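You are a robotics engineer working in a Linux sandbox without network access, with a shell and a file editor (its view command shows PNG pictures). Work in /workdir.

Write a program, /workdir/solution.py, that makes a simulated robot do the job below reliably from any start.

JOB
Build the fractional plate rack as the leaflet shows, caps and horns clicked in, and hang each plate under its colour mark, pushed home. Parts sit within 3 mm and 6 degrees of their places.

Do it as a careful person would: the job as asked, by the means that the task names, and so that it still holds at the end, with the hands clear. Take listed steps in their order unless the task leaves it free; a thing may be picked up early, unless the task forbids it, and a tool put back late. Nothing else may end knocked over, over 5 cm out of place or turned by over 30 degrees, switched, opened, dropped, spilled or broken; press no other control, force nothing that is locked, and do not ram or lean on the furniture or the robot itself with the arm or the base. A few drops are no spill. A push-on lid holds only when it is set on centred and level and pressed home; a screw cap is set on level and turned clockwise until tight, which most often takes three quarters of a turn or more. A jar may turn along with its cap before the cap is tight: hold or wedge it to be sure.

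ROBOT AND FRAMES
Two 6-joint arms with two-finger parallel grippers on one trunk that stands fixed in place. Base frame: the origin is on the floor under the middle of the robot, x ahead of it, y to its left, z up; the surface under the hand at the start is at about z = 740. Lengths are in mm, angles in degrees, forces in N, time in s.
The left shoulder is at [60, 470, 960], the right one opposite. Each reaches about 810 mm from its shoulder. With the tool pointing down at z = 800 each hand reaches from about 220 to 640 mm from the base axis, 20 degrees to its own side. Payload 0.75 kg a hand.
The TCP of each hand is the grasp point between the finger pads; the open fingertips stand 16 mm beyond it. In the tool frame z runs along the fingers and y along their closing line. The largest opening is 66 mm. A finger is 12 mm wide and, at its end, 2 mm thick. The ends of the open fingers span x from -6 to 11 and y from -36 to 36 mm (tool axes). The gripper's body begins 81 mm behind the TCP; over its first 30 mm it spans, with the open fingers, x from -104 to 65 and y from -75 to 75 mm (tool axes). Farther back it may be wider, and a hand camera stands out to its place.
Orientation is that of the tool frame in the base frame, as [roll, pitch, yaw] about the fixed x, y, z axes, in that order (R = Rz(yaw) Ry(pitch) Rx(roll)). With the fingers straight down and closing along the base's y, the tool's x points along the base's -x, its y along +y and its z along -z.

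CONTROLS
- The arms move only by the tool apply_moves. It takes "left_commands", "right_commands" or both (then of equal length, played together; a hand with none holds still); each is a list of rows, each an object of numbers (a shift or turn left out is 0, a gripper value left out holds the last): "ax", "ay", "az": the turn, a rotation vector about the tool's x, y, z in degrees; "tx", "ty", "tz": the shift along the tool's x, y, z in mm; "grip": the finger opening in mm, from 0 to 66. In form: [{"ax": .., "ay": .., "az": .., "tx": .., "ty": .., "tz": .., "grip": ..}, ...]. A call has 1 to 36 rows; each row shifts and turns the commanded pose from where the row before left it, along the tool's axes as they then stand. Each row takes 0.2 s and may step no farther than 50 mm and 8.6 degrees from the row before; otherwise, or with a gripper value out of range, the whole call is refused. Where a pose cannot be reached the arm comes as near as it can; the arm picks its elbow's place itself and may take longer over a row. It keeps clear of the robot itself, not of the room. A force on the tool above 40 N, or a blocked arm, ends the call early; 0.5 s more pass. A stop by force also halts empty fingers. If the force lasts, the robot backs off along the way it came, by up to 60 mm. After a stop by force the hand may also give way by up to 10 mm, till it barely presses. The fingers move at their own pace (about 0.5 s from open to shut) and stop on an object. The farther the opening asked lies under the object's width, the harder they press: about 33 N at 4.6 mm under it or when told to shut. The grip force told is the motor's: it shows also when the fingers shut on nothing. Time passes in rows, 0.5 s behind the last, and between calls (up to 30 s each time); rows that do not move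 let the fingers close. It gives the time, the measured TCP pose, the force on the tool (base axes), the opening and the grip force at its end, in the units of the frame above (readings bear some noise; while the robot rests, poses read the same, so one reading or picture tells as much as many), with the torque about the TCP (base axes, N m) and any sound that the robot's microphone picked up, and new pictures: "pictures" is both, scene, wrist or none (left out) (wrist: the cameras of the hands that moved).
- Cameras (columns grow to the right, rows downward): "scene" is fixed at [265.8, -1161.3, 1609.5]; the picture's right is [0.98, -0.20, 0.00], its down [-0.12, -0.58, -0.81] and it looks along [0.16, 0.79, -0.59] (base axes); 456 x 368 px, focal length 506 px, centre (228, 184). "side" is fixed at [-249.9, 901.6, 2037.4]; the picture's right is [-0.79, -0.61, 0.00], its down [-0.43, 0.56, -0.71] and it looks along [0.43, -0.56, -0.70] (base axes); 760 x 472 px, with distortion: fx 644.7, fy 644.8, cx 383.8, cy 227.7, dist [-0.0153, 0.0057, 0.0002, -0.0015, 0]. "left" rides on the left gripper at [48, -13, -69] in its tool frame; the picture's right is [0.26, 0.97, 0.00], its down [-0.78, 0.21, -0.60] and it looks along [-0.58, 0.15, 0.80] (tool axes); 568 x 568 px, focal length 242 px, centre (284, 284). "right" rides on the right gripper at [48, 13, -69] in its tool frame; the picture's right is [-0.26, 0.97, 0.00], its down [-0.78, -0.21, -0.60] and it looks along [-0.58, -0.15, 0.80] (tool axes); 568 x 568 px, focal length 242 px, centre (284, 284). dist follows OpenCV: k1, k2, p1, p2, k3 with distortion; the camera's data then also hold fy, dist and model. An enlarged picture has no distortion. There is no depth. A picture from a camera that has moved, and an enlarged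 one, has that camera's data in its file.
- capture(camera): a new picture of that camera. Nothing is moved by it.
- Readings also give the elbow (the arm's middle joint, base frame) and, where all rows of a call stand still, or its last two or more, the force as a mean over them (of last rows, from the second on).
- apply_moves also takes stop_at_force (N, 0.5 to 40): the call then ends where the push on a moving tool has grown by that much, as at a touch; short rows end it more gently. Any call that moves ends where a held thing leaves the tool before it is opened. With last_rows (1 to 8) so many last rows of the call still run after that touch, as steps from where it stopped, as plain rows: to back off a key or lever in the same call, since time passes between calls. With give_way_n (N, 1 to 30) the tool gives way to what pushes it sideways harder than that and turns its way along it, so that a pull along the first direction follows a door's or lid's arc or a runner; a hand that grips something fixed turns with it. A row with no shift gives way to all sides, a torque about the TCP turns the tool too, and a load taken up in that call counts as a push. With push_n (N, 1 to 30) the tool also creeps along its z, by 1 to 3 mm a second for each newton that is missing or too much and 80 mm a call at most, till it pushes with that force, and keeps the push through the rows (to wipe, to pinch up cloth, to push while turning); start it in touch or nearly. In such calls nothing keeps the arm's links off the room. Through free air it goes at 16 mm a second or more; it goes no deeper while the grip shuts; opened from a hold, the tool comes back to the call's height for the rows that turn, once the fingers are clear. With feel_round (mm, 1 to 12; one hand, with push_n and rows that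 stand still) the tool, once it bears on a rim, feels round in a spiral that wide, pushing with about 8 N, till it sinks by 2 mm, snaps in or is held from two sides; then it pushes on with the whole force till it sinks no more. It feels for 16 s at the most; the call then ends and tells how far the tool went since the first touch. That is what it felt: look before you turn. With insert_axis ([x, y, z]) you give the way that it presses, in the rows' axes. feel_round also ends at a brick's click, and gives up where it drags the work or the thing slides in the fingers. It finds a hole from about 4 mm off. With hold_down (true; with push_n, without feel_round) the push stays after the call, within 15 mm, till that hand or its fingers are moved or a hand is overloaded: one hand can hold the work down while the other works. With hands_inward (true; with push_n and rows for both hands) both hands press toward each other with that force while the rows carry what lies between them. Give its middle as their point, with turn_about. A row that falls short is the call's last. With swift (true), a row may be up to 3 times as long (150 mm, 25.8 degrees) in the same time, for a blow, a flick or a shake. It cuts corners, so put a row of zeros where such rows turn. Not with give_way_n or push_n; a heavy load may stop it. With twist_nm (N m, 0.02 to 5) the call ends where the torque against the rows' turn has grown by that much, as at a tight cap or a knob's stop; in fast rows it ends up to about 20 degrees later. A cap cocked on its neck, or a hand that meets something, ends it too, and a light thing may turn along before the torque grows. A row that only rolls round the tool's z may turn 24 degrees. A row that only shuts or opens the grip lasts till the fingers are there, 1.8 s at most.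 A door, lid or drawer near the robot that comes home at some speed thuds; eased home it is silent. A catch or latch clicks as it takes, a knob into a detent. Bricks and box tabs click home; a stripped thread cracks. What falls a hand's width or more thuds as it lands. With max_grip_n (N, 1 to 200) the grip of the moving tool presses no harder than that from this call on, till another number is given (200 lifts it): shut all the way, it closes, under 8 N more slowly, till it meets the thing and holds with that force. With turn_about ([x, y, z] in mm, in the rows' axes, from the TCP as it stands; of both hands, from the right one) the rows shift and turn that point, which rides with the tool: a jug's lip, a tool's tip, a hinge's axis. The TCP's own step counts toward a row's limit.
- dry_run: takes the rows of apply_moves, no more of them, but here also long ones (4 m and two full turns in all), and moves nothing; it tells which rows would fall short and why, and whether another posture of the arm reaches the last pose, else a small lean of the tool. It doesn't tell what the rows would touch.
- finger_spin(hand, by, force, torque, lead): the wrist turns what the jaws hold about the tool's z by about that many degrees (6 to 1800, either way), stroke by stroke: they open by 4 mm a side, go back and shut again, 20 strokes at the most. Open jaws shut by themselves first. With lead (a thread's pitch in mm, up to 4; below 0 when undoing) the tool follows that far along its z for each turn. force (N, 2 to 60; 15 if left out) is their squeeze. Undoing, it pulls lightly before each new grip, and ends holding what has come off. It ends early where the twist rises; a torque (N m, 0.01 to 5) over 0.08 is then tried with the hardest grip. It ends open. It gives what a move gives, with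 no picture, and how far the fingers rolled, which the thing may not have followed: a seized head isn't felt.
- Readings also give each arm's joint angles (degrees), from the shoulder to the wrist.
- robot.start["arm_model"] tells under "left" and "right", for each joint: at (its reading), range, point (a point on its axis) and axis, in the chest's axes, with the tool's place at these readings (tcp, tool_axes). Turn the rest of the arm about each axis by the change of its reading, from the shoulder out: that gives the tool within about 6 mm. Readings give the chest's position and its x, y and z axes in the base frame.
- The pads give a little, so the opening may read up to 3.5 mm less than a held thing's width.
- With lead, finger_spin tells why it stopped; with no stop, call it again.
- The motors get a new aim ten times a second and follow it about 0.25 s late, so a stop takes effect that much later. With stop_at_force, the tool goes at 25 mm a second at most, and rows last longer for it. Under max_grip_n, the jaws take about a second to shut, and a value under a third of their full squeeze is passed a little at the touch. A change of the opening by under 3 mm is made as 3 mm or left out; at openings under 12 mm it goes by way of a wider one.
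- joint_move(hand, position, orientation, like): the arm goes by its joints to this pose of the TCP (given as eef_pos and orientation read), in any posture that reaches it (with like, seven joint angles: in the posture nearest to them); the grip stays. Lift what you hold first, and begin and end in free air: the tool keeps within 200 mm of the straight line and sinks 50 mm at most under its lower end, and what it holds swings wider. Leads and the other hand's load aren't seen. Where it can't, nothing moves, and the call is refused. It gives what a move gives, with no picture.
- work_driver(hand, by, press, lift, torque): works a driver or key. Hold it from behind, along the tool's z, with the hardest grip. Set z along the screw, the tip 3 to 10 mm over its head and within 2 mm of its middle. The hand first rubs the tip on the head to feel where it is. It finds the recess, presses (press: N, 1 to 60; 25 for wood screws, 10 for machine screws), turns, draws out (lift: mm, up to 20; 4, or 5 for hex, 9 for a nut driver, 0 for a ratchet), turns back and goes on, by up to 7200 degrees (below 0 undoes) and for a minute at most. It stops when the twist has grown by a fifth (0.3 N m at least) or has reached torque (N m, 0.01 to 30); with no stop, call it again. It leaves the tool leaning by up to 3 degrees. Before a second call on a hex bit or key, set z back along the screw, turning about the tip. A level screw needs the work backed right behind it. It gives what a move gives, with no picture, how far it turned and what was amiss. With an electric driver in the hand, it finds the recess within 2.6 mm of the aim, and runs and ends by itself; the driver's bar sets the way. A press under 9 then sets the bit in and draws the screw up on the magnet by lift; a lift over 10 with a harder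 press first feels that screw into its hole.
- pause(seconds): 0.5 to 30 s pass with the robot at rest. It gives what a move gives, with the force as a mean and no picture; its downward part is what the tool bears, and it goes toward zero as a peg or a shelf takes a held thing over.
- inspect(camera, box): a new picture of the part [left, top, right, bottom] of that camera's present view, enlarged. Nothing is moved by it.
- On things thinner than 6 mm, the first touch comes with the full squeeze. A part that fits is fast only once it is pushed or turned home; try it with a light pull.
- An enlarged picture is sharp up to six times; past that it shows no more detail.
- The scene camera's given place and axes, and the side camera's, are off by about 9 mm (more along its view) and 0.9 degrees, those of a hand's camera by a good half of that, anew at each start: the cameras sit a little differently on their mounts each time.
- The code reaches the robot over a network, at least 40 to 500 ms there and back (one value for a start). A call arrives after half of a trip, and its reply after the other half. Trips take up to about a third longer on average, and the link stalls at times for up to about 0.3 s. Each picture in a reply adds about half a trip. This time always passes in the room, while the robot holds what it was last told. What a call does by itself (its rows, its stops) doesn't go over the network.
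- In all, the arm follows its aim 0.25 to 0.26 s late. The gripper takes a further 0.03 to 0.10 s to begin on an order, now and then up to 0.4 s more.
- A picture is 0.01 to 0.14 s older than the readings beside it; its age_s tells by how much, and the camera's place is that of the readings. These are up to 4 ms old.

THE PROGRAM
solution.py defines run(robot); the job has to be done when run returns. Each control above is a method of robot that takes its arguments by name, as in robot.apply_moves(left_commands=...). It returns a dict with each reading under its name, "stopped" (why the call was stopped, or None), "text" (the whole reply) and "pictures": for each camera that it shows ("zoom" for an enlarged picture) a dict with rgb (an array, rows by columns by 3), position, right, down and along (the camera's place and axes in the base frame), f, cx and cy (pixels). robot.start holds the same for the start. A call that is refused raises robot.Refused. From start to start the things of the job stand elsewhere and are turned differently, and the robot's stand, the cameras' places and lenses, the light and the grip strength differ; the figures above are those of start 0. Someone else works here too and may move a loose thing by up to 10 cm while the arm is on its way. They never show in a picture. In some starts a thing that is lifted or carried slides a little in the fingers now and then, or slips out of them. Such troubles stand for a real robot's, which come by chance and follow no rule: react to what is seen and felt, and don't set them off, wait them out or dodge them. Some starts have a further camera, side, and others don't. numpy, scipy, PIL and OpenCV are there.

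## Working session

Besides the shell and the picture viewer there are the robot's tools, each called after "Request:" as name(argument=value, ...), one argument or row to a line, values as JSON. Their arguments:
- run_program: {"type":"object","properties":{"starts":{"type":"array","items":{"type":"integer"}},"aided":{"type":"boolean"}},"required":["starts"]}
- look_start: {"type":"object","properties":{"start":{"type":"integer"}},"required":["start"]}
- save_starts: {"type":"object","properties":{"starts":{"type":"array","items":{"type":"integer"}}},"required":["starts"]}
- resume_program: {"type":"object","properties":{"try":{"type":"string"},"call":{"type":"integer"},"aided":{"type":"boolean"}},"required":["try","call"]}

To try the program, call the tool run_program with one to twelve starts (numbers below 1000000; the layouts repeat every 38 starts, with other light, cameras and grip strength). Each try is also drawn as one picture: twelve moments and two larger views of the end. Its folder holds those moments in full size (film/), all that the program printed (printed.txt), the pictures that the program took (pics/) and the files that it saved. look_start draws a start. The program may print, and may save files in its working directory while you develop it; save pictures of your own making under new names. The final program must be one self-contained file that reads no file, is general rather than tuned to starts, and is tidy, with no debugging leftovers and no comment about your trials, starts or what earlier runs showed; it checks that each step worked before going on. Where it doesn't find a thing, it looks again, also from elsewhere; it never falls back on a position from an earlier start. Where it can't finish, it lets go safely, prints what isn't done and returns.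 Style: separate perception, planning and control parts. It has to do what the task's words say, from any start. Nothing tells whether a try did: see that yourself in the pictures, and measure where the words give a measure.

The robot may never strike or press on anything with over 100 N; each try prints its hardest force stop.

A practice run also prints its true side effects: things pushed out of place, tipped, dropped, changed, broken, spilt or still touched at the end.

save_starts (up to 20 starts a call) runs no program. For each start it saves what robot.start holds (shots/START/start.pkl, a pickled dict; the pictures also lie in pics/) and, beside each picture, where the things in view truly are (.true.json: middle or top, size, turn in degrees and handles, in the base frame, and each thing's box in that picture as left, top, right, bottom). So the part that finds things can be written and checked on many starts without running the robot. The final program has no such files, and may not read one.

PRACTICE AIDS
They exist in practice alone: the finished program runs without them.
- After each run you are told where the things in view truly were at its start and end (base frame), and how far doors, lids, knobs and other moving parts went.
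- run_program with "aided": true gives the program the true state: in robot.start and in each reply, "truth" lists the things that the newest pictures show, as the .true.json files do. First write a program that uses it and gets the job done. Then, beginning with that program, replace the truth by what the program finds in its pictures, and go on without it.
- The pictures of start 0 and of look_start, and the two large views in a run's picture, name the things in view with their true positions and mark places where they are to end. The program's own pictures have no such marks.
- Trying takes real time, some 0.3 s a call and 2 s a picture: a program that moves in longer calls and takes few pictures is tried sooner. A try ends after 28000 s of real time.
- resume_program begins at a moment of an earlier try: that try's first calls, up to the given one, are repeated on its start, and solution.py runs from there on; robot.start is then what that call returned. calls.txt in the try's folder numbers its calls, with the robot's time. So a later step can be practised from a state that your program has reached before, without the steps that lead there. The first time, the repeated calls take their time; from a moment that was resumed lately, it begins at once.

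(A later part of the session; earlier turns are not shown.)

View /workdir/runs/019_start3/d081_cap.jpg

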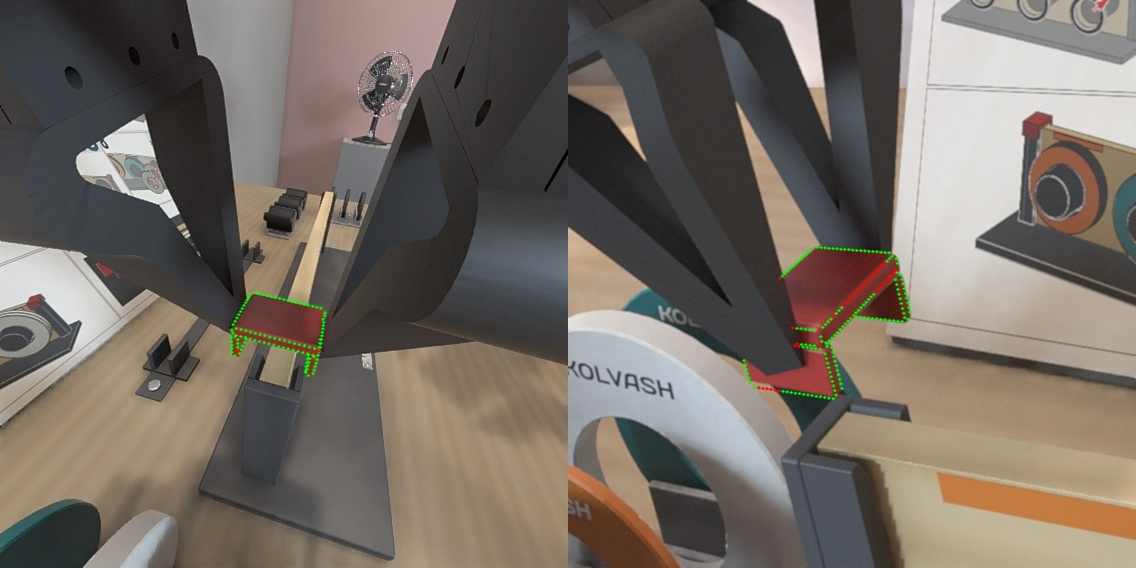

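```bash
cd /workdir && dev/lg 19 70 125 3 | head -90
```

```text
70 l move 5 err [0.7 2.7 -2.9 0.5 0.8 0.] F[-9.7 5.1 -0.2] g29.6
71 l move 6 err [1.1 -2.2 1.1 -0.5 -0.3 -0.1] F[2.5 -1.3 2.1] g29.6
72 l move 3 err [0.8 0.1 0.2 0.1 -0.3 0.1] F[2.8 -1.4 2.] g29.6
73 l touch 6 err [2.1 -1.3 9.5 -0.8 -0.6 0.2] F[4.9 -3.3 10.4] g29.6
74 l touch 1 err [2.9 -2.3 9.7 -0.9 -0.9 0.1] F[11.6 -7.5 4.] g29.6
75 l touch 0 err [3.3 -2.6 9.7 -1.1 -0.9 0.2] F[12.1 -7. 4.8] g29.6
76 l move 15 err [-0.8 0.5 -3.8 0.5 0.4 0.1] F[-0.1 0.1 -4.1] g29.6
78 rack q0.82/830 d[-0.2 -0.4 0. 0. -0. -0.] at [0. 0. 0.] [0. 0. 0.] 
the left cap: the cap has caught on its way in
78 carry 0.4 left w30.2 q[-35 43 63 -19 66 62] z[-0. -0.3 -0.9]
79 l move 6 err [0.4 -0.6 0.3 -0.1 0.1 0.] F[11.8 -7. -3.4] g29.6
81 meas cap q0.76/238 d[0. -0. 0.1 -0.2 -0.2 0.] at [1.2 165.4 141.4] r[0. -0.5 -179.9] err [0.2 -0.6 -0.1] yaw -91.0 tilt 2 
82 l move 12 err [0. 0.7 1.3 -0.1 -0. -0.] F[-0.4 0.5 2.8] g29.6
83 l touch 7 err [2.1 -1.6 10. -0.8 -0.6 -0.2] F[2. -1. 10.5] g29.6
84 l touch 1 err [2.5 -2.4 9.7 -1.1 -0.7 0.3] F[11.5 -7.6 2.8] g29.6
85 l touch 1 err [3.3 -3. 9.5 -0.9 -0.7 0.3] F[12. -7.2 3.2] g29.6
86 l move 16 err [-1.5 0.3 -2.8 0.1 0.3 -0.] F[3.3 -1. -4.1] g29.6
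88 rack q0.85/852 d[0.1 -0.4 0. 0. -0. 0.] at [0. 0. 0.] [0. 0. 0.] 
the left cap: the cap has caught on its way in
88 carry 0.4 left w30.2 q[-35 43 63 -19 66 62] z[-0. -0.3 -0.9]
89 l move 6 err [0.2 0.7 -0.4 0. -0.1 0.1] F[6.1 -3. -3.8] g29.6
91 meas cap q0.78/238 d[-0. 0.2 0.1 0. -0.1 0.1] at [0.8 166.7 141.1] r[0.2 0.1 -179.8] err [-0.1 -0.3 -0.4] yaw -91.0 tilt 2 
92 l move 12 err [1. -1. 0.9 -0.2 0. -0.2] F[1.5 -1. 4.1] g29.6
93 l move 3 err [0.2 -0.3 -2.3 0.2 0.1 -0.1] F[-3.3 2.9 2.] g29.6
94 l touch 4 err [1.5 -1.9 9.7 -1. -0.4 -0.] F[5.7 -3.7 12.1] g29.6
95 l touch 0 err [1.7 -2. 9.8 -0.7 -0.5 0.4] F[11.2 -7.7 3.3] g29.6
96 l touch 1 err [2.3 -2. 9.8 -0.9 -0.7 0.2] F[12.7 -7.5 2.] g29.6
97 l move 16 err [-0.5 0.7 -2.1 0.4 0.5 0.] F[1.2 0.3 -4.8] g29.6
99 rack q0.85/854 d[0.1 -0.4 0. 0. 0. 0.] at [0. 0. 0.] [0. 0. 0.] 
the left cap: the cap has caught on its way in
99 carry 0.4 left w30.2 q[-35 44 63 -19 67 62] z[-0. -0.3 -0.9]
100 l move 4 err [0.5 -0.7 1.2 -0.3 -0. -0.] F[13.6 -9.1 -2.4] g29.6
102 meas cap q0.80/239 d[-0. 0.1 -0. 0.6 0.4 -0.4] at [1. 165.4 142.4] r[0.6 -0.5 179.7] err [0. 0.4 -0.1] yaw -91.0 tilt 2 
103 l move 13 err [-0.2 0.3 0.8 0. -0.1 -0.2] F[12.9 -9.2 -1.7] g29.6
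104 l touch 6 err [1. -0.6 9.7 -0.6 -0.4 0.1] F[-3.8 2.8 9.9] g29.6
105 l touch 3 err [3. -1.9 9.9 -0.9 -0.7 0.] F[8.9 -6.4 3.3] g29.6
106 l touch 0 err [3.1 -1.9 9.9 -0.9 -1. 0.5] F[11.5 -7.2 3.5] g29.6
107 l move 15 err [-1.5 1. -3.2 0.2 0.1 -0.1] F[0.9 -0.4 -4.9] g29.6
109 rack q0.82/843 d[0.1 -0.4 0. 0. -0. -0.] at [0. 0. 0.] [0. 0. 0.] 
the left cap: the cap has caught on its way in
109 carry 0.4 left w30.2 q[-35 43 64 -20 65 63] z[-0. -0.3 -0.9]
110 l move 5 err [-0.5 -0.1 1.2 -0.2 -0.1 0.1] F[-0.6 -0.4 -4.] g29.6
112 meas cap q0.76/237 d[0.1 -0.2 -0. -0.6 -0.3 0.2] at [0.2 165.8 142.7] r[0.8 -1.1 -179.8] err [0.2 -0.3 0.2] yaw -91.0 tilt 1 
113 l move 15 err [-0.4 0.9 -1.1 0.1 -0. -0.2] F[-4.3 3.6 1.6] g29.6
114 l move 2 err [0.4 0.4 0.6 0.1 0.3 0.3] F[-3.6 3. 1.3] g29.6
115 l touch 7 err [2.4 -2.4 9.7 -0.9 -0.5 0.3] F[3.9 -1.9 11.] g29.6
116 l touch 1 err [2.9 -2.9 10. -1. -0.8 0.1] F[10.7 -7.5 2.7] g29.6
117 l touch 1 err [2.5 -2.5 10. -1. -0.9 0.2] F[11.8 -8.6 3.] g29.6
118 l move 16 err [-1.1 -0.1 -2.3 -0.1 0.2 -0.1] F[4.2 -2.6 -3.7] g29.6
120 rack q0.84/849 d[0.1 -0.5 0. 0. -0. 0.] at [0. 0. 0.] [0. 0. 0.] 
the left cap: the cap has caught on its way in
120 carry 0.4 left w30.2 q[-35 43 63 -19 66 62] z[-0. -0.3 -0.9]
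121 l move 6 err [0.8 0.1 2.7 -0.1 -0.2 0.] F[-0.6 -0.4 -3.8] g29.6
123 meas cap q0.77/239 d[-0. 0.2 0.2 0.4 0.2 -0.1] at [1.5 166.2 144.] r[-0. -0.3 179.8] err [-0.5 0.2 -0.5] yaw -91.0 tilt 2 
124 l move 16 err [0.4 0.7 -0.3 0.2 0.1 0.2] F[2.8 -0.5 1.7] g29.6
125 l touch 5 err [2.4 -1.5 10.2 -0.7 -0.4 0.1] F[-0.5 1. 12.5] g29.6
```

```bash
cd /workdir && cat parts/30_perception.py
```

```text
# ======================================================================================
# Perception: fitting the models' edges to the pictures
# ======================================================================================

OPPONENT = np.array([[0.58, 0.58, 0.58], [1.2, 0.0, -1.2], [-0.7, 1.4, -0.7]], np.float32)
PEAKS = 4


def shade(rgb):
    """Colours as brightness and two stressed hues, on a scale that ignores the light's level."""
    return np.log(np.asarray(rgb, np.float32) + 20) @ OPPONENT.T


class Lens:
    """How a camera maps points to pixels."""

    def __init__(self, data):
        self.f, self.middle = data['f'], np.array([data['cx'], data['cy']])
        self.size = np.array(data['rgb'].shape[1::-1])

    def project(self, camera, points):
        local = apply(inverse(camera), points)
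        return self.middle + self.f * local[..., :2] / np.maximum(local[..., 2:], 1e-3)

    def rays(self, camera, pixels):
        flat = (np.asarray(pixels, float) - self.middle) / self.f
        return unit(np.concatenate([flat, np.ones_like(flat[..., :1])], axis=-1)) @ camera[:3, :3].T

    def contains(self, pixels, border=3):
        return ((pixels > border) & (pixels < self.size - border)).all(-1)


class Picture(Lens):
    """One picture, free of distortion."""

    def __init__(self, data):
        super().__init__(data)
        self.rgb = np.ascontiguousarray(data['rgb'])
        if 'dist' in data:
            matrix = np.array([[self.f, 0, data['cx'] - 0.5], [0, self.f, data['cy'] - 0.5], [0, 0, 1]])
            self.rgb = cv2.undistort(self.rgb, matrix, np.array(data['dist']))
        self.shades = cv2.GaussianBlur(shade(self.rgb), (0, 0), 0.8)

    def sample(self, pixels):
        grid = (pixels - 0.5).astype(np.float32)
        return cv2.remap(self.shades, grid, None, cv2.INTER_LINEAR, borderMode=cv2.BORDER_REPLICATE)


def given_camera(data):
    axes = Rotation.from_matrix(np.c_[data['right'], data['down'], data['along']]).as_matrix()
    return pose(data['position'], axes)


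class View:
    """Pictures taken from one camera pose, the hands that may be in the way, and that pose's covariance."""

    def __init__(self, camera, pictures, hands=(), doubt=None):
        self.camera, self.pictures, self.hands, self.doubt = camera, pictures, list(hands), doubt


def cast(bodies, eye, rays):
    """The distance to the first solid along each ray, and that solid's colour."""
    distance = np.full(len(rays), np.inf)
    colour = np.tile(np.array(TABLE_COLOUR, float), (len(rays), 1))
    for body in bodies:
        local_eye, local_rays = apply(inverse(body.pose), eye), rays @ body.pose[:3, :3]
        for solid in body.solids:
            toward = solid.centre - local_eye
            span = toward @ toward - solid.radius ** 2
            near = np.nonzero(local_rays @ toward > (np.sqrt(span) if span > 0 else -np.inf))[0]
            if len(near):
                entry = solid.entry(local_eye, local_rays[near])
                first = entry < distance[near]
                distance[near[first]], colour[near[first]] = entry[first], solid.colour
    return distance, colour


class Edges:
    """The points of the bodies' edges that a picture should show."""

    def __init__(self, camera, picture, bodies, others=(), spacing=5.0):
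        eye, parts = camera[:3, 3], [[np.zeros((0, n)) for n in (3, 3, 3, 3, 1)]]
        axis = picture.rays(camera, picture.size / 2)
        cone = np.arccos((picture.rays(camera, [[0, 0], picture.size, picture.size * [0, 1],
                                                picture.size * [1, 0]]) @ axis).min())
        for index, body in enumerate(bodies):
            local_eye, axes = apply(inverse(body.pose), eye), body.pose[:3, :3]
            for solid in body.solids:
                toward = axes @ (solid.centre - local_eye)
                far = np.linalg.norm(toward)
                aside = np.arccos(np.clip(toward @ axis / far, -1, 1))
                if solid.traced and (far < solid.radius or aside < cone + np.arcsin(solid.radius / far)):
                    pitch = spacing * max(far - solid.radius / 2, 50) / picture.f
                    points, tangent, out = solid.outline(local_eye, pitch)
                    parts.append([apply(body.pose, points), tangent @ axes.T, out @ axes.T,
                                  0 * points + solid.colour, np.full((len(points), 1), index)])
        points, tangent, out, inner, owner = (np.vstack(a) for a in zip(*parts))
        self.total = len(points)
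        pixels = picture.project(camera, points)
        keep = np.nonzero(picture.contains(pixels) & ((points - eye) @ camera[:3, 2] > 10))[0]
        far = np.linalg.norm(points[keep] - eye, axis=1)
        beside = points[keep] + out[keep] * (1.5 * far / picture.f)[:, None]
        hit, outer = cast([*bodies, *others], eye, unit(beside - eye))
        seen = hit > far * (1 - 3 / picture.f) - 1.0
        keep, outer = keep[seen], outer[seen]
        step = unit(picture.project(camera, points[keep] + 0.05 * tangent[keep]) - pixels[keep])
        normal = np.c_[-step[:, 1], step[:, 0]]
        away = picture.project(camera, points[keep] + 0.05 * out[keep]) - pixels[keep]
        normal[(normal * away).sum(1) < 0] *= -1
        rim = out[keep].any(1)
        contrast = (shade(outer) - shade(inner[keep])) * rim[:, None]
        signed = np.linalg.norm(contrast, axis=1) > 0.55
        self.index, self.points, self.pixels, self.normal = keep, points[keep], pixels[keep], normal
        self.owner = owner[keep, 0].astype(int)
        self.contrast = unit(contrast) * signed[:, None]
        self.weight = np.where(signed, 1.0, np.where(rim, 0.6, 0.35))
        self.camera, self.picture = camera, picture

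    def slopes(self, centre):
        """Pixels that each edge point moves along its normal per unit of twist about centre."""
        local = apply(inverse(self.camera), self.points)
        across = -(self.normal * local[:, :2]).sum(1) / local[:, 2]
        gain = (np.c_[self.normal, across] * (self.picture.f / local[:, 2:])) @ self.camera[:3, :3].T
        return np.c_[gain, np.cross(self.points - centre, gain)]

    def search(self, reach):
        """The strongest fitting edges within reach along each normal: offsets and strengths."""
        if not len(self.points):
            return np.zeros((0, PEAKS)), np.zeros((0, PEAKS))
        steps = np.arange(-reach - 2, reach + 3.0)
        line = self.pixels[:, None] + steps[:, None] * self.normal[:, None]
        sideways = self.normal[:, None, ::-1] * [-1, 1]
        profile = sum(self.picture.sample(line + k * sideways) for k in (-2, -1, 0, 1, 2)) / 5
        change = (profile[:, 2:] - profile[:, :-2]) / 2
        slope = np.where(self.contrast.any(1)[:, None], np.einsum('nsc,nc->ns', change, self.contrast),
                         0.8 * np.linalg.norm(change, axis=2))
        before, here, after = slope[:, :-2], slope[:, 1:-1], slope[:, 2:]
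        height = np.where((here >= before) & (here > after), np.maximum(here - 0.012, 0), 0)
        place = steps[2:-2] + 0.5 * (before - after) / np.minimum(before - 2 * here + after, -1e-6)
        best = np.argsort(-height, axis=1)[:, :PEAKS]
        height = np.take_along_axis(height, best, axis=1)
        return np.take_along_axis(place, best, axis=1), height / (height + 0.05)

    def tolerance(self):
        """How far, in pixels, a true edge may lie off the model's."""
        far = np.linalg.norm(self.points - self.camera[:3, 3], axis=1)
        return np.hypot(0.7, 0.2 * self.picture.f / far)

    def agreement(self):
        """For each point, how well an edge lies on it, from 0 to 1."""
        slack = 1.5 * self.tolerance()[:, None]
        offset, strength = self.search(int(3 + slack.max(initial=0)))
        return (np.minimum(2 * strength, 1) * np.exp(-0.5 * (offset / slack) ** 2)).max(1)


class Fit:
    """The rigid motion of some bodies that lays their edges on those in the pictures."""

    PASSES, TRIALS, KEPT = 4, 500, 8
    WORTH = 0.12

    def __init__(self, views, bodies, centre, prior, others=()):
        self.views, self.bodies, self.others = views, bodies, others
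        self.centre, self.prior = np.array(centre, float), np.linalg.inv(prior)
        self.twist, self.covariance = np.zeros(6), prior
        self.random = np.random.default_rng(0)
        window = prior
        for turn in range(self.PASSES):
            if not self._improve(window, turn):
                break
            window = np.linalg.inv(np.linalg.inv(0.3 * window) + np.linalg.inv(self.covariance) / 150)
        self.motion = motion(self.twist, self.centre)
        self.pose = self.motion @ bodies[0].pose
        self._judge()

    def edges(self):
        bodies = [b.at(motion(self.twist, self.centre) @ b.pose) for b in self.bodies]
        return [Edges(view.camera, picture, bodies, [*self.others, *view.hands])
                for view in self.views for picture in view.pictures]

    def _improve(self, window, turn):
        found = []
        for edges in self.edges():
            if len(edges.points):
                slopes = edges.slopes(self.centre + self.twist[:3])
                doubt = np.percentile(np.sqrt(np.einsum('ni,ij,nj->n', slopes, window, slopes)), 75)
                found.append((2.5 * doubt + 3, edges, slopes))
        if not found:
            return False
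        limit = max(45, min(reach for reach, _, _ in found))
        parts = [(slopes, *edges.search(int(min(reach, 70))), edges.weight,
                  np.hypot(edges.tolerance(), 0.06 * reach * (turn < self.PASSES - 1)))
                 for reach, edges, slopes in found if reach <= limit]
        slopes, offset, strength, weight, slack = (np.concatenate(a) for a in zip(*parts))
        strength = strength * weight[:, None]
        if (strength[:, 0] > 0).sum() < 6:
            return False
        slopes, offset = slopes / slack[:, None], offset / slack[:, None]
        steps = np.zeros((1, 6))
        if turn < self.PASSES - 1:
            steps = np.r_[steps, self._guesses(slopes, offset, strength, window)]
        for _ in range(6):
            miss = offset - (steps @ slopes.T)[..., None]
            match = strength * np.exp(-0.25 * miss ** 2)
            pick = match.argmax(2)[..., None]
            match, miss = (np.take_along_axis(a, pick, 2)[..., 0] for a in (match, miss))
            weighted = self.WORTH * match[..., None] * slopes
            information = weighted.transpose(0, 2, 1) @ slopes + self.prior
            pull = np.einsum('hni,hn->hi', weighted, miss) - (self.twist + steps) @ self.prior
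            steps = steps + np.linalg.solve(information, pull[..., None])[..., 0]
        best = self._scores(steps, slopes, offset, strength).argmax()
        self.twist = np.r_[self.twist[:3] + steps[best, :3], rotvec(rot(steps[best, 3:]) @ rot(self.twist[3:]))]
        self.covariance = np.linalg.inv(information[best])
        return True

    def _guesses(self, slopes, offset, strength, window):
        """The best of many motions, each made to fit a few edges drawn at random."""
        odds = strength.ravel() ** 2
        drawn = self.random.choice(odds.size, (self.TRIALS, 6), p=odds / odds.sum())
        used = np.arange(6) < self.random.integers(3, 7, (self.TRIALS, 1))
        rows, goal = slopes[drawn // PEAKS] * used[..., None], offset.ravel()[drawn]
        steps = np.linalg.solve(rows.transpose(0, 2, 1) @ rows + np.linalg.inv(window),
                                np.einsum('hni,hn->hi', rows, goal)[..., None])[..., 0]
        few = slice(None, None, len(slopes) // 400 + 1)
        scores = self._scores(steps, slopes[few] / 1.5, offset[few] / 1.5, strength[few] * few.step)
        return steps[np.argsort(-scores)[:self.KEPT]]

    def _scores(self, steps, slopes, offset, strength):
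        miss = (offset - (steps @ slopes.T)[..., None]).astype(np.float32)
        twists = self.twist + steps
        return (2 * self.WORTH * (strength * np.exp(-0.25 * miss ** 2)).max(2).sum(1)
                - 0.5 * np.einsum('hi,ij,hj->h', twists, self.prior, twists))

    def _judge(self):
        """`support`: the weight of the edge points in view; `quality`: the share of it that is met."""
        edges = self.edges()
        self.support = sum(e.weight.sum() for e in edges)
        self.score = sum(e.weight @ e.agreement() for e in edges)
        self.quality = self.score / max(self.support, 1e-9)
        self.good = self.quality > 0.5 and self.support > 12


# ======================================================================================
# Perception: looking for things by their colour
# ======================================================================================

PALETTE = shade([TABLE_COLOUR, RED, GREY, BLACK, (200, 170, 40), (50, 125, 65)]
                + [RINGS[kind][2] for kind in MARKS])
TABLE_GRID = np.array([(x, y, TABLE_Z) for x in range(200, 740, 20) for y in range(-640, 560, 20)])


def likeness(view, colour):
    """For each pixel of a view's first picture, how likely it shows a thing of that colour."""
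    picture = view.pictures[0]
    pixels = picture.project(view.camera, TABLE_GRID)
    table = picture.sample(pixels[picture.contains(pixels)][None])[0]
    wooden = table[:, 1] >= np.percentile(table[:, 1], 50)
    shades = picture.shades - np.median(table[wooden], axis=0) + PALETTE[0]
    odds = np.exp(-0.5 * (((shades[:, :, None] - PALETTE) / np.float32([0.7, 0.25, 0.25])) ** 2).sum(-1) ** 0.75)
    alike = np.linalg.norm((PALETTE - shade(colour)) * [0.25, 1, 1], axis=1) < 0.3
    return odds[..., alike].sum(-1) / (odds.sum(-1) + 1e-9)


def covered(view, bodies):
    """The pixels of a view's first picture that the bodies cover."""
    picture = view.pictures[0]
    mask = np.zeros(picture.size[::-1], np.uint8)
    for body in bodies:
        for solid in body.solids:
            points = apply(body.pose, solid.corners if isinstance(solid, Hull) else solid.skin(20))
            points = points[(points - view.camera[:3, 3]) @ view.camera[:3, 2] > 5]
            if len(points) > 2:
                cv2.fillConvexPoly(mask, cv2.convexHull(picture.project(view.camera, points).astype(np.int32)), 1)
    return mask


def scan(view, colour, points, blur, known=(), surround=0.0):
    """The evidence for a colour at each of the points, above zero if it is there.

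    Where known bodies cover a point, or it lies outside the picture, there is no evidence.
    """
    picture = view.pictures[0]
    free = 1.0 - cv2.dilate(covered(view, [*known, *view.hands]), np.ones((3, 3), np.uint8))
    alike = (likeness(view, colour) * free).astype(np.float32)
    width = blur * picture.f / np.linalg.norm(points.reshape(-1, 3).mean(0) - view.camera[:3, 3])
    evidence = (cv2.GaussianBlur(alike - np.float32(0.1 * free), (0, 0), width)
                - surround * cv2.GaussianBlur(alike, (0, 0), 4 * width))
    pixels = picture.project(view.camera, points)
    column, row = np.moveaxis(np.clip(pixels, 0, picture.size - 1).astype(int), -1, 0)
    return evidence[row, column] * picture.contains(pixels, 0)


def on_table(x, y, yaw, height=0.0):
    return pose([x, y, TABLE_Z + height], rot(yaw * EZ))


def peaks(places, scores, apart, count):
    """The indices of the highest scores whose places lie apart from each other."""
    scores = np.array(scores, float)
    for _ in range(count):
        best = scores.argmax()
        yield best
        scores[np.linalg.norm(places - places[best], axis=1) < apart] = -np.inf


def kit_guesses(views):
    """The frames of the kit at which its plates and its dark parts best match the pictures."""
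    _, parts = packed_kit(np.eye(4))
    samples = {RINGS[kind][2]: np.vstack([apply(p.pose, p.solids[0].skin(60)[::4]) for p in parts if p.kind == kind])
               for kind in ('orange', 'teal')}
    samples[GREY] = np.array([(x, y, BASE_TOP) for x in (-70, -25, 20) for y in range(-170, 171, 68)]
                             + [p.position for p in parts if p.kind in ('horn', 'bumper')] * 3)
    places = np.array([(x, y, TABLE_Z) for x in range(340, 641, 10) for y in range(-400, 401, 10)])
    yaws = np.arange(-20, 21, 4) * DEG
    score = 0
    for colour, points in samples.items():
        points = places[:, None, None] + np.array([points @ rot(yaw * EZ).T for yaw in yaws])
        score += sum(scan(view, colour, points.astype(np.float32), 8).mean(-1) for view in views)
    return [on_table(*places[k, :2], yaws[score[k].argmax()]) for k in peaks(places, score.max(1), 40, 12)]


def match_kit(views, frame):
    """Refines a guess of the kit's frame; also tells how well the kit then fits the pictures."""
    level = np.eye(6)[:, [0, 1, 5]]
    for unknown in (spread([20, 20, 0], [0, 0, 4]), spread([8, 8, 0], [0, 0, 1.5])):
        fixtures, parts = packed_kit(frame)
        packed = fixtures + [part for part in parts if part.kind != 'panel']
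        information, pull, fits = 1e-9 * np.eye(3), np.zeros(3), []
        for view in views:
            lever = pose_slopes(lambda twist: motion(twist, view.camera[:3, 3]) @ frame, np.zeros(6))
            doubt = lever @ view.doubt @ lever.T
            fits.append(Fit([view], packed, frame[:3, 3], doubt + unknown))
            if fits[-1].good:
                weight = level.T @ np.linalg.inv(doubt + fits[-1].covariance)
                information, pull = information + weight @ level, pull + weight @ fits[-1].twist
        frame = moved(frame, level @ np.linalg.solve(information, pull))
    return frame, sum(fit.score for fit in fits) / max(sum(fit.support for fit in fits), 300)
```

```bash
cd /workdir && dev/lg 19 55 100 2 | head -60; echo; dev/lg 19 60 135 0 | grep -v 'meas\|grip' | head -70
```

```text
55 r touch 8 err [-1. -1.3 0.3 -0.5 0. 0.1] F[-6. -11.6 5.2] g29.5
56 r grip 38.2 -> 38.4 0.0N
57 r move 51 err [0.6 -0.6 -1.3 -0.1 -0.1 0.3] F[-0.3 -0.6 -5.] g38.4
57 grasp cap 0.1 left w30.2 q[-62 45 79 -3 50 35] z[-0. -0.2 -1.] q[-35 41 66 -5 71 61] z[-0. -0.2 -1.]
58 r move 501 err [-2.3 1. 1.2 1.3 -0.1 0.1] F[5.9 2.1 3.9] g38.4
59 l move 248 err [-3.2 1.2 -5.2 0.8 0.3 -0.4] F[-5. 9.5 1.] g48.0
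60 meas cap q0.91/70 d[-4.4 -1.6 -0.2 0.1 -0.3 0.1] at [-201.5 18.5 10.8] r[0.4 0.1 -179.8] err [-2.5 0.5 0.3] yaw 90.0 tilt 0 
61 l move 36 err [2.1 0.6 -0.5 0.4 0. 0.1] F[-4.7 10.1 1.9] g48.0
62 meas cap q0.94/97 d[-0.4 0.1 -1. 0.2 -0.1 0.1] at [-201.9 18.6 9.8] r[0.6 0.4 -179.6] err [-2.9 0.6 -0.7] yaw 90.0 tilt 0 
63 l move 16 err [1.4 1.8 -1.7 0.1 0.1 0.1] F[-3.3 7.9 3.5] g48.0
64 l move 3 err [1.1 -0.3 -0.1 -0.2 -0.4 0.1] F[-3.7 7. 2.8] g48.0
65 l grip 0 -> 29.5 32.7N
66 l move 42 err [-0.4 0. -2.6 -0. -0.1 0.] F[0.9 -3.5 -4.7] g29.5
66 carry 0.1 left w30.2 q[-35 42 65 -5 71 61] z[0. -0.2 -1.]
67 l move 264 err [-1.9 -0.4 -2.5 0.3 0.7 -0.1] F[-1.6 -0.1 -4.2] g29.5
68 r move 469 err [1.5 -1.8 -7. -1. 0.1 -0.4] F[-3.3 -10.1 -0.9] g65.5
70 meas cap q0.69/224 d[1.4 0.5 -0.5 -1.5 -0.9 1.4] at [1.6 168.2 141.1] r[0.8 -1.8 -178.7] err [-0.4 -0.9 -0.4] yaw 90.0 tilt 1 
71 l move 12 err [0.4 -0.4 1.4 -0.3 -0.1 -0.] F[-8. 5.4 1.3] g29.5
72 l touch 15 err [1.3 -0.6 1.7 -0.2 0.1 -0.3] F[3.2 -2.2 4.7] g29.5
73 l push 8 moved [-0. -0.2 -0.3 0.1 -0. -0.] F[-7.1 5.3 13.3] g29.5
74 l push 11 moved [-0.1 -0.1 -0.6 0. 0. 0.] F[-5.2 4.1 15.4] g29.5
75 l push 14 moved [0. -0.1 0. -0.1 0. 0.] F[-3.9 3. 19.2] g29.5
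76 l push 17 moved [0. -0.3 0. -0.1 0. 0.] F[-7.5 5.2 20.7] g29.5
77 l push 20 moved [-0. -0.1 -0. -0. 0. -0.] F[-5.3 4.4 24.] g29.5
78 l push 23 moved [0.1 -0.3 -0.3 -0. 0. -0.] F[-3.5 2. 27.] g29.5
79 l push 26 moved [0.1 -0.3 -0.2 -0.2 0.1 0.2] F[-8.1 6.5 28.5] g29.5
80 l push 0 moved [-0.5 -0.8 -0.4 0. 0.2 -0.1] F[0.3 -0.2 0.7] g29.5
81 l grip 38.2 -> 38.6 0.0N
82 l move 49 err [1.2 0.5 -3.5 0.3 0.5 -0.2] F[-1.2 0.3 -4.8] g38.6
84 meas cap q0.79/233 d[0.1 -4.3 -0. 0.2 -0.9 -1.2] at [0.1 162.7 113.5] r[-1.4 -0.4 178.8] err [0.2 -0.3 -0.] yaw 89.0 tilt 0 
84 touch plan left [-0. 167. 118.6] [0.2 0. -1.] [-0.7 0.7 -0.1] q [-40 40 67 11 69 5]
85 l move 7 err [-0.5 -0.8 0.6 -0.3 0. -0.1] F[13. -10. -0.7] g0.0
87 l move 17 err [-0.4 0.3 -0.8 -0. 0.1 0.1] F[1.6 0.5 3.1] g0.0
88 l touch 18 err [-0.4 -0.3 1.8 -0.1 0. 0.1] F[2.1 -1. 6.8] g0.0
89 l push 8 moved [0.1 0.1 0.1 -0.1 -0.1 0.] F[3.2 -3.3 15.7] g0.0
90 l push 11 moved [-0. 0. 0.1 -0.1 -0.1 0.] F[-0.5 0.7 17.4] g0.0
91 l push 14 moved [0. 0.1 0. 0. -0. 0.] F[-0.9 1.2 18.8] g0.0
92 l push 17 moved [-0. -0. 0.1 -0. -0. -0.] F[1.4 -0.4 23.6] g0.0
93 l push 20 moved [0.1 0. -0. -0. -0. -0.] F[2.5 -2.2 28.7] g0.0
94 l push 23 moved [-0. 0.1 0.1 -0.1 -0.1 0.1] F[-2.4 2.1 29.8] g0.0
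95 l push 26 moved [0. -0. 0. -0.1 0.1 -0.] F[0.3 1.5 32.3] g0.0
96 l push 29 moved [0.1 -0. 0.1 -0. -0. -0.] F[0.5 -0.5 36.4] g0.0
97 l push 0 moved [-0.3 -0.7 -0.7 -0.1 0.1 -0.] F[-0.3 -1.5 0.8] g0.0
98 l move 31 err [-1.3 0.6 -3.6 0.2 0.3 0.1] F[-0.8 -0.5 -6.3] g0.0
100 meas cap q0.81/239 d[-0.2 -3.9 -0.2 0.3 0.4 -1.1] at [-0.2 163.1 113.3] r[0.7 -0.5 178.9] err [-0.2 0.1 -0.2] yaw 89.0 tilt 0 
100 touch plan left [-0. 167. 118.6] [0.2 0. -1.] [-0.7 0.7 -0.1] q [-40 39 67 11 69 5]

60 l move 89 err [-0.2 1.3 -0.5 0.2 0. -0.1] F[0.2 -0.9 3.] g66.0
62 === STEP 2 the right cap
62 grasp cap 4.2 right w30.2 q[16 62 45 -10 62 -98] z[0.2 -0.1 -1.] q[30 27 91 -18 59 -53] z[0.2 -0.2 -1.]
63 r move 375 err [-2.1 1.7 -4.2 0.7 0.7 -0.2] F[-14.9 -4.5 1.6] g48.6
65 r move 35 err [-1. 0.8 -1.3 0.1 0.4 0.3] F[-16.1 -3.8 2.2] g48.6
67 r move 15 err [-0.2 -1.1 -0.8 0. 0.1 0.1] F[-13.3 -4.1 2.8] g48.6
69 r move 44 err [-0. -0.1 -1.3 0.1 -0.3 0.2] F[4.1 1.5 -5.3] g29.8
69 carry 2.0 right w30.2 q[30 27 91 -18 60 -53] z[0.2 -0.2 -1.]
70 r move 202 err [-1.1 -0.2 0. 0. -0.2 0.3] F[9.7 5.6 -1.6] g29.8
71 l move 189 err [-0. 0.6 -3.8 0.6 0.2 -0.1] F[-6.6 12.3 -1.5] g66.0
74 r move 15 err [-1. -0.3 0.1 0. -0.1 -0.2] F[-8.9 -3.2 1.3] g29.8
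75 r move 1 err [-0.1 0.1 -0.6 0. 0. -0.3] F[0.7 0.7 3.1] g29.8
76 r touch 13 err [0.7 0.5 1.4 0.2 -0.2 -0.1] F[1.3 1.8 5.] g29.8
77 r push 8 moved [-0.1 -0.2 -0.7 -0. 0.1 -0.] F[-2.6 -1.4 11.7] g29.8
78 TEXT heard: snap
78 r push 11 moved [0.3 -0.4 -0.6 -0.1 0.1 0.2] F[-2. -2. 14.7] g29.8
79 r push 0 moved [-0.2 0.2 -0.2 -0. 0.1 0.2] F[-3.7 -2.6 -3.4] g29.8
81 r move 53 err [-0.1 0.8 0.5 -0.2 0.2 0.1] F[1. -0.3 -5.4] g37.9
82 l move 110 err [2.1 1.4 -5.9 0.7 -0.1 -0.1] F[0.3 4.1 2.7] g66.0
84 === STEP 3 the horn under the white mark
84 grasp horn 3.0 right w47.0 q[15 38 91 -12 33 22] z[0.3 -0. -0.9] q[36 26 105 -23 36 52] z[0.3 -0. -0.9]
85 r move 130 err [-2. 1.8 -2.1 0.3 0.4 0.4] F[-8.5 -2.5 1.6] g65.0
87 r move 37 err [0.3 0.8 0.1 0.1 -0. -0.1] F[-7.4 -1.7 2.9] g65.0
89 r move 34 err [-0. 0.2 -0.7 0.1 0.4 -0.3] F[-8.3 -1.5 3.] g65.0
91 r move 58 err [-0.9 -0.3 -2. 0.3 -0.1 -0.2] F[-0.3 0.4 -6.2] g46.9
91 carry 2.9 right w47.0 q[36 26 105 -23 36 52] z[0.3 -0. -0.9]
92 l move 614 err [-0.3 -0.8 -1.5 -1. 0.1 0.] F[5.1 -2. 1.8] g66.0
93 r move 193 err [0.4 -0.2 0.6 -0.4 -0.3 0.1] F[-6.5 -4.5 1.8] g46.9
94 l move 594 err [-0.5 2. -5.6 0.9 -0.5 0.1] F[-0.5 7.9 1.7] g66.0
97 r move 11 err [-1.7 0.4 -0.7 -0.2 0. 0.1] F[-6.5 -4. 0.5] g46.9
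97 touch plan left [-68. 30. 14.9] [0.2 -0.5 -0.9] [-0.7 0.6 -0.5] q [-54 59 55 -14 36 -1]
98 l move 247 err [0.1 2.9 -3.9 0.6 0.3 0.2] F[-7.2 9.6 3.3] g0.0
100 l move 14 err [0.8 -0.6 -1.8 0.2 0.2 -0.1] F[-8.2 10.6 3.5] g0.0
101 l touch 11 err [1.8 -1.5 3.2 -0.3 -0.2 0.1] F[-0.8 2.5 5.5] g0.0
102 l push 18 moved [0.8 0. -0.4 0.1 0.3 -0.1] F[-2.9 4.4 24.6] g0.0
103 r touch 16 err [-0.9 0.5 -0.7 -0.1 0.1 0.] F[-8. -4. 0.] g46.9
104 r push 8 moved [0.5 -0. 0.1 0.1 0.1 -0.2] F[-7.3 1. -7.2] g46.9
105 r push 11 moved [-0.2 0.1 0.1 0.2 0.1 0.2] F[-12.6 0.8 -4.9] g46.9
106 r push 14 moved [0.1 0.2 0.2 0.1 0. -0.3] F[-12.1 1.5 -5.9] g46.9
107 r push 17 moved [0.1 0.1 -0.1 0.3 0.2 -0.] F[-17.1 1.1 -5.8] g46.9
108 TEXT heard: snap
108 r push 20 moved [0.9 -0.3 0.2 0.2 -0. -0.] F[-17.9 1.3 -15.2] g46.9
109 r push 0 moved [-0.5 -0.4 -0.4 -0. 0.3 0.1] F[-1. -0.3 -0.6] g46.9
110 l push 0 moved [0. -0.9 0.6 0.1 -0.1 -0.1] F[-5.8 7.8 1.8] g0.0
111 l move 22 err [0.2 -0.6 -5.7 0.2 0.3 0.] F[10.3 -12.8 -5.5] g0.0
113 rack q0.81/817 d[0.3 0. -0. 0. 0. 0.1] at [0. 0. 0.] [0. 0. 0.] 
115 r move 73 err [-0.3 -0.8 0.6 0.2 0.2 0.] F[8.1 4.9 -2.8] g54.9
116 l move 236 err [0.3 1.4 -6. 0.7 -0.2 0.] F[1.7 -13.6 -1.8] g65.5
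118 === STEP 4 the horn under the orange mark
118 grasp horn 3.0 right w47.0 q[-10 38 93 22 34 -26] z[0.3 0.2 -0.9] q[51 44 73 -8 37 59] z[0.3 0.3 -0.9]
119 r move 324 err [-0.9 3. -4.6 0.9 0.5 -0.2] F[-7.8 2.1 1.5] g65.0
121 r move 34 err [-1. 0.3 -1.4 0.3 0.3 0.1] F[-7.9 0.7 2.5] g65.0
123 r move 33 err [-0.4 2.5 0.4 0.1 -0.1 0.1] F[-7.4 1.3 2.9] g65.0
124 r move 2 err [-0.6 0.5 -1. -0.1 -0.1 0.2] F[-7.2 0.8 2.7] g65.0
126 r move 57 err [-1.1 0.4 -3. -0. 0.5 0.3] F[0.1 -0.9 -6.4] g46.6
126 carry 2.9 right w47.0 q[51 44 73 -8 37 58] z[0.3 0.3 -0.9]
127 l move 594 err [-1.4 0.8 -2. -0.9 0.1 0.1] F[6.2 -1.8 2.4] g65.5
128 r move 532 err [-3. -0.1 -3.1 -0.9 -0.1 0.2] F[1.9 0.9 2.4] g46.4
129 l move 470 err [-1.1 0.5 -4.3 0.9 -0.5 -0.1] F[0.1 8.5 -0.9] g65.5
132 r move 10 err [-0.7 2. -0.5 0.1 -0.1 0.2] F[-5. -4.4 -2.4] g46.4
135 r move 8 err [-0.8 -0.7 -2.9 -0.2 0.1 -0.] F[-7.6 -8.1 1.2] g46.4
```

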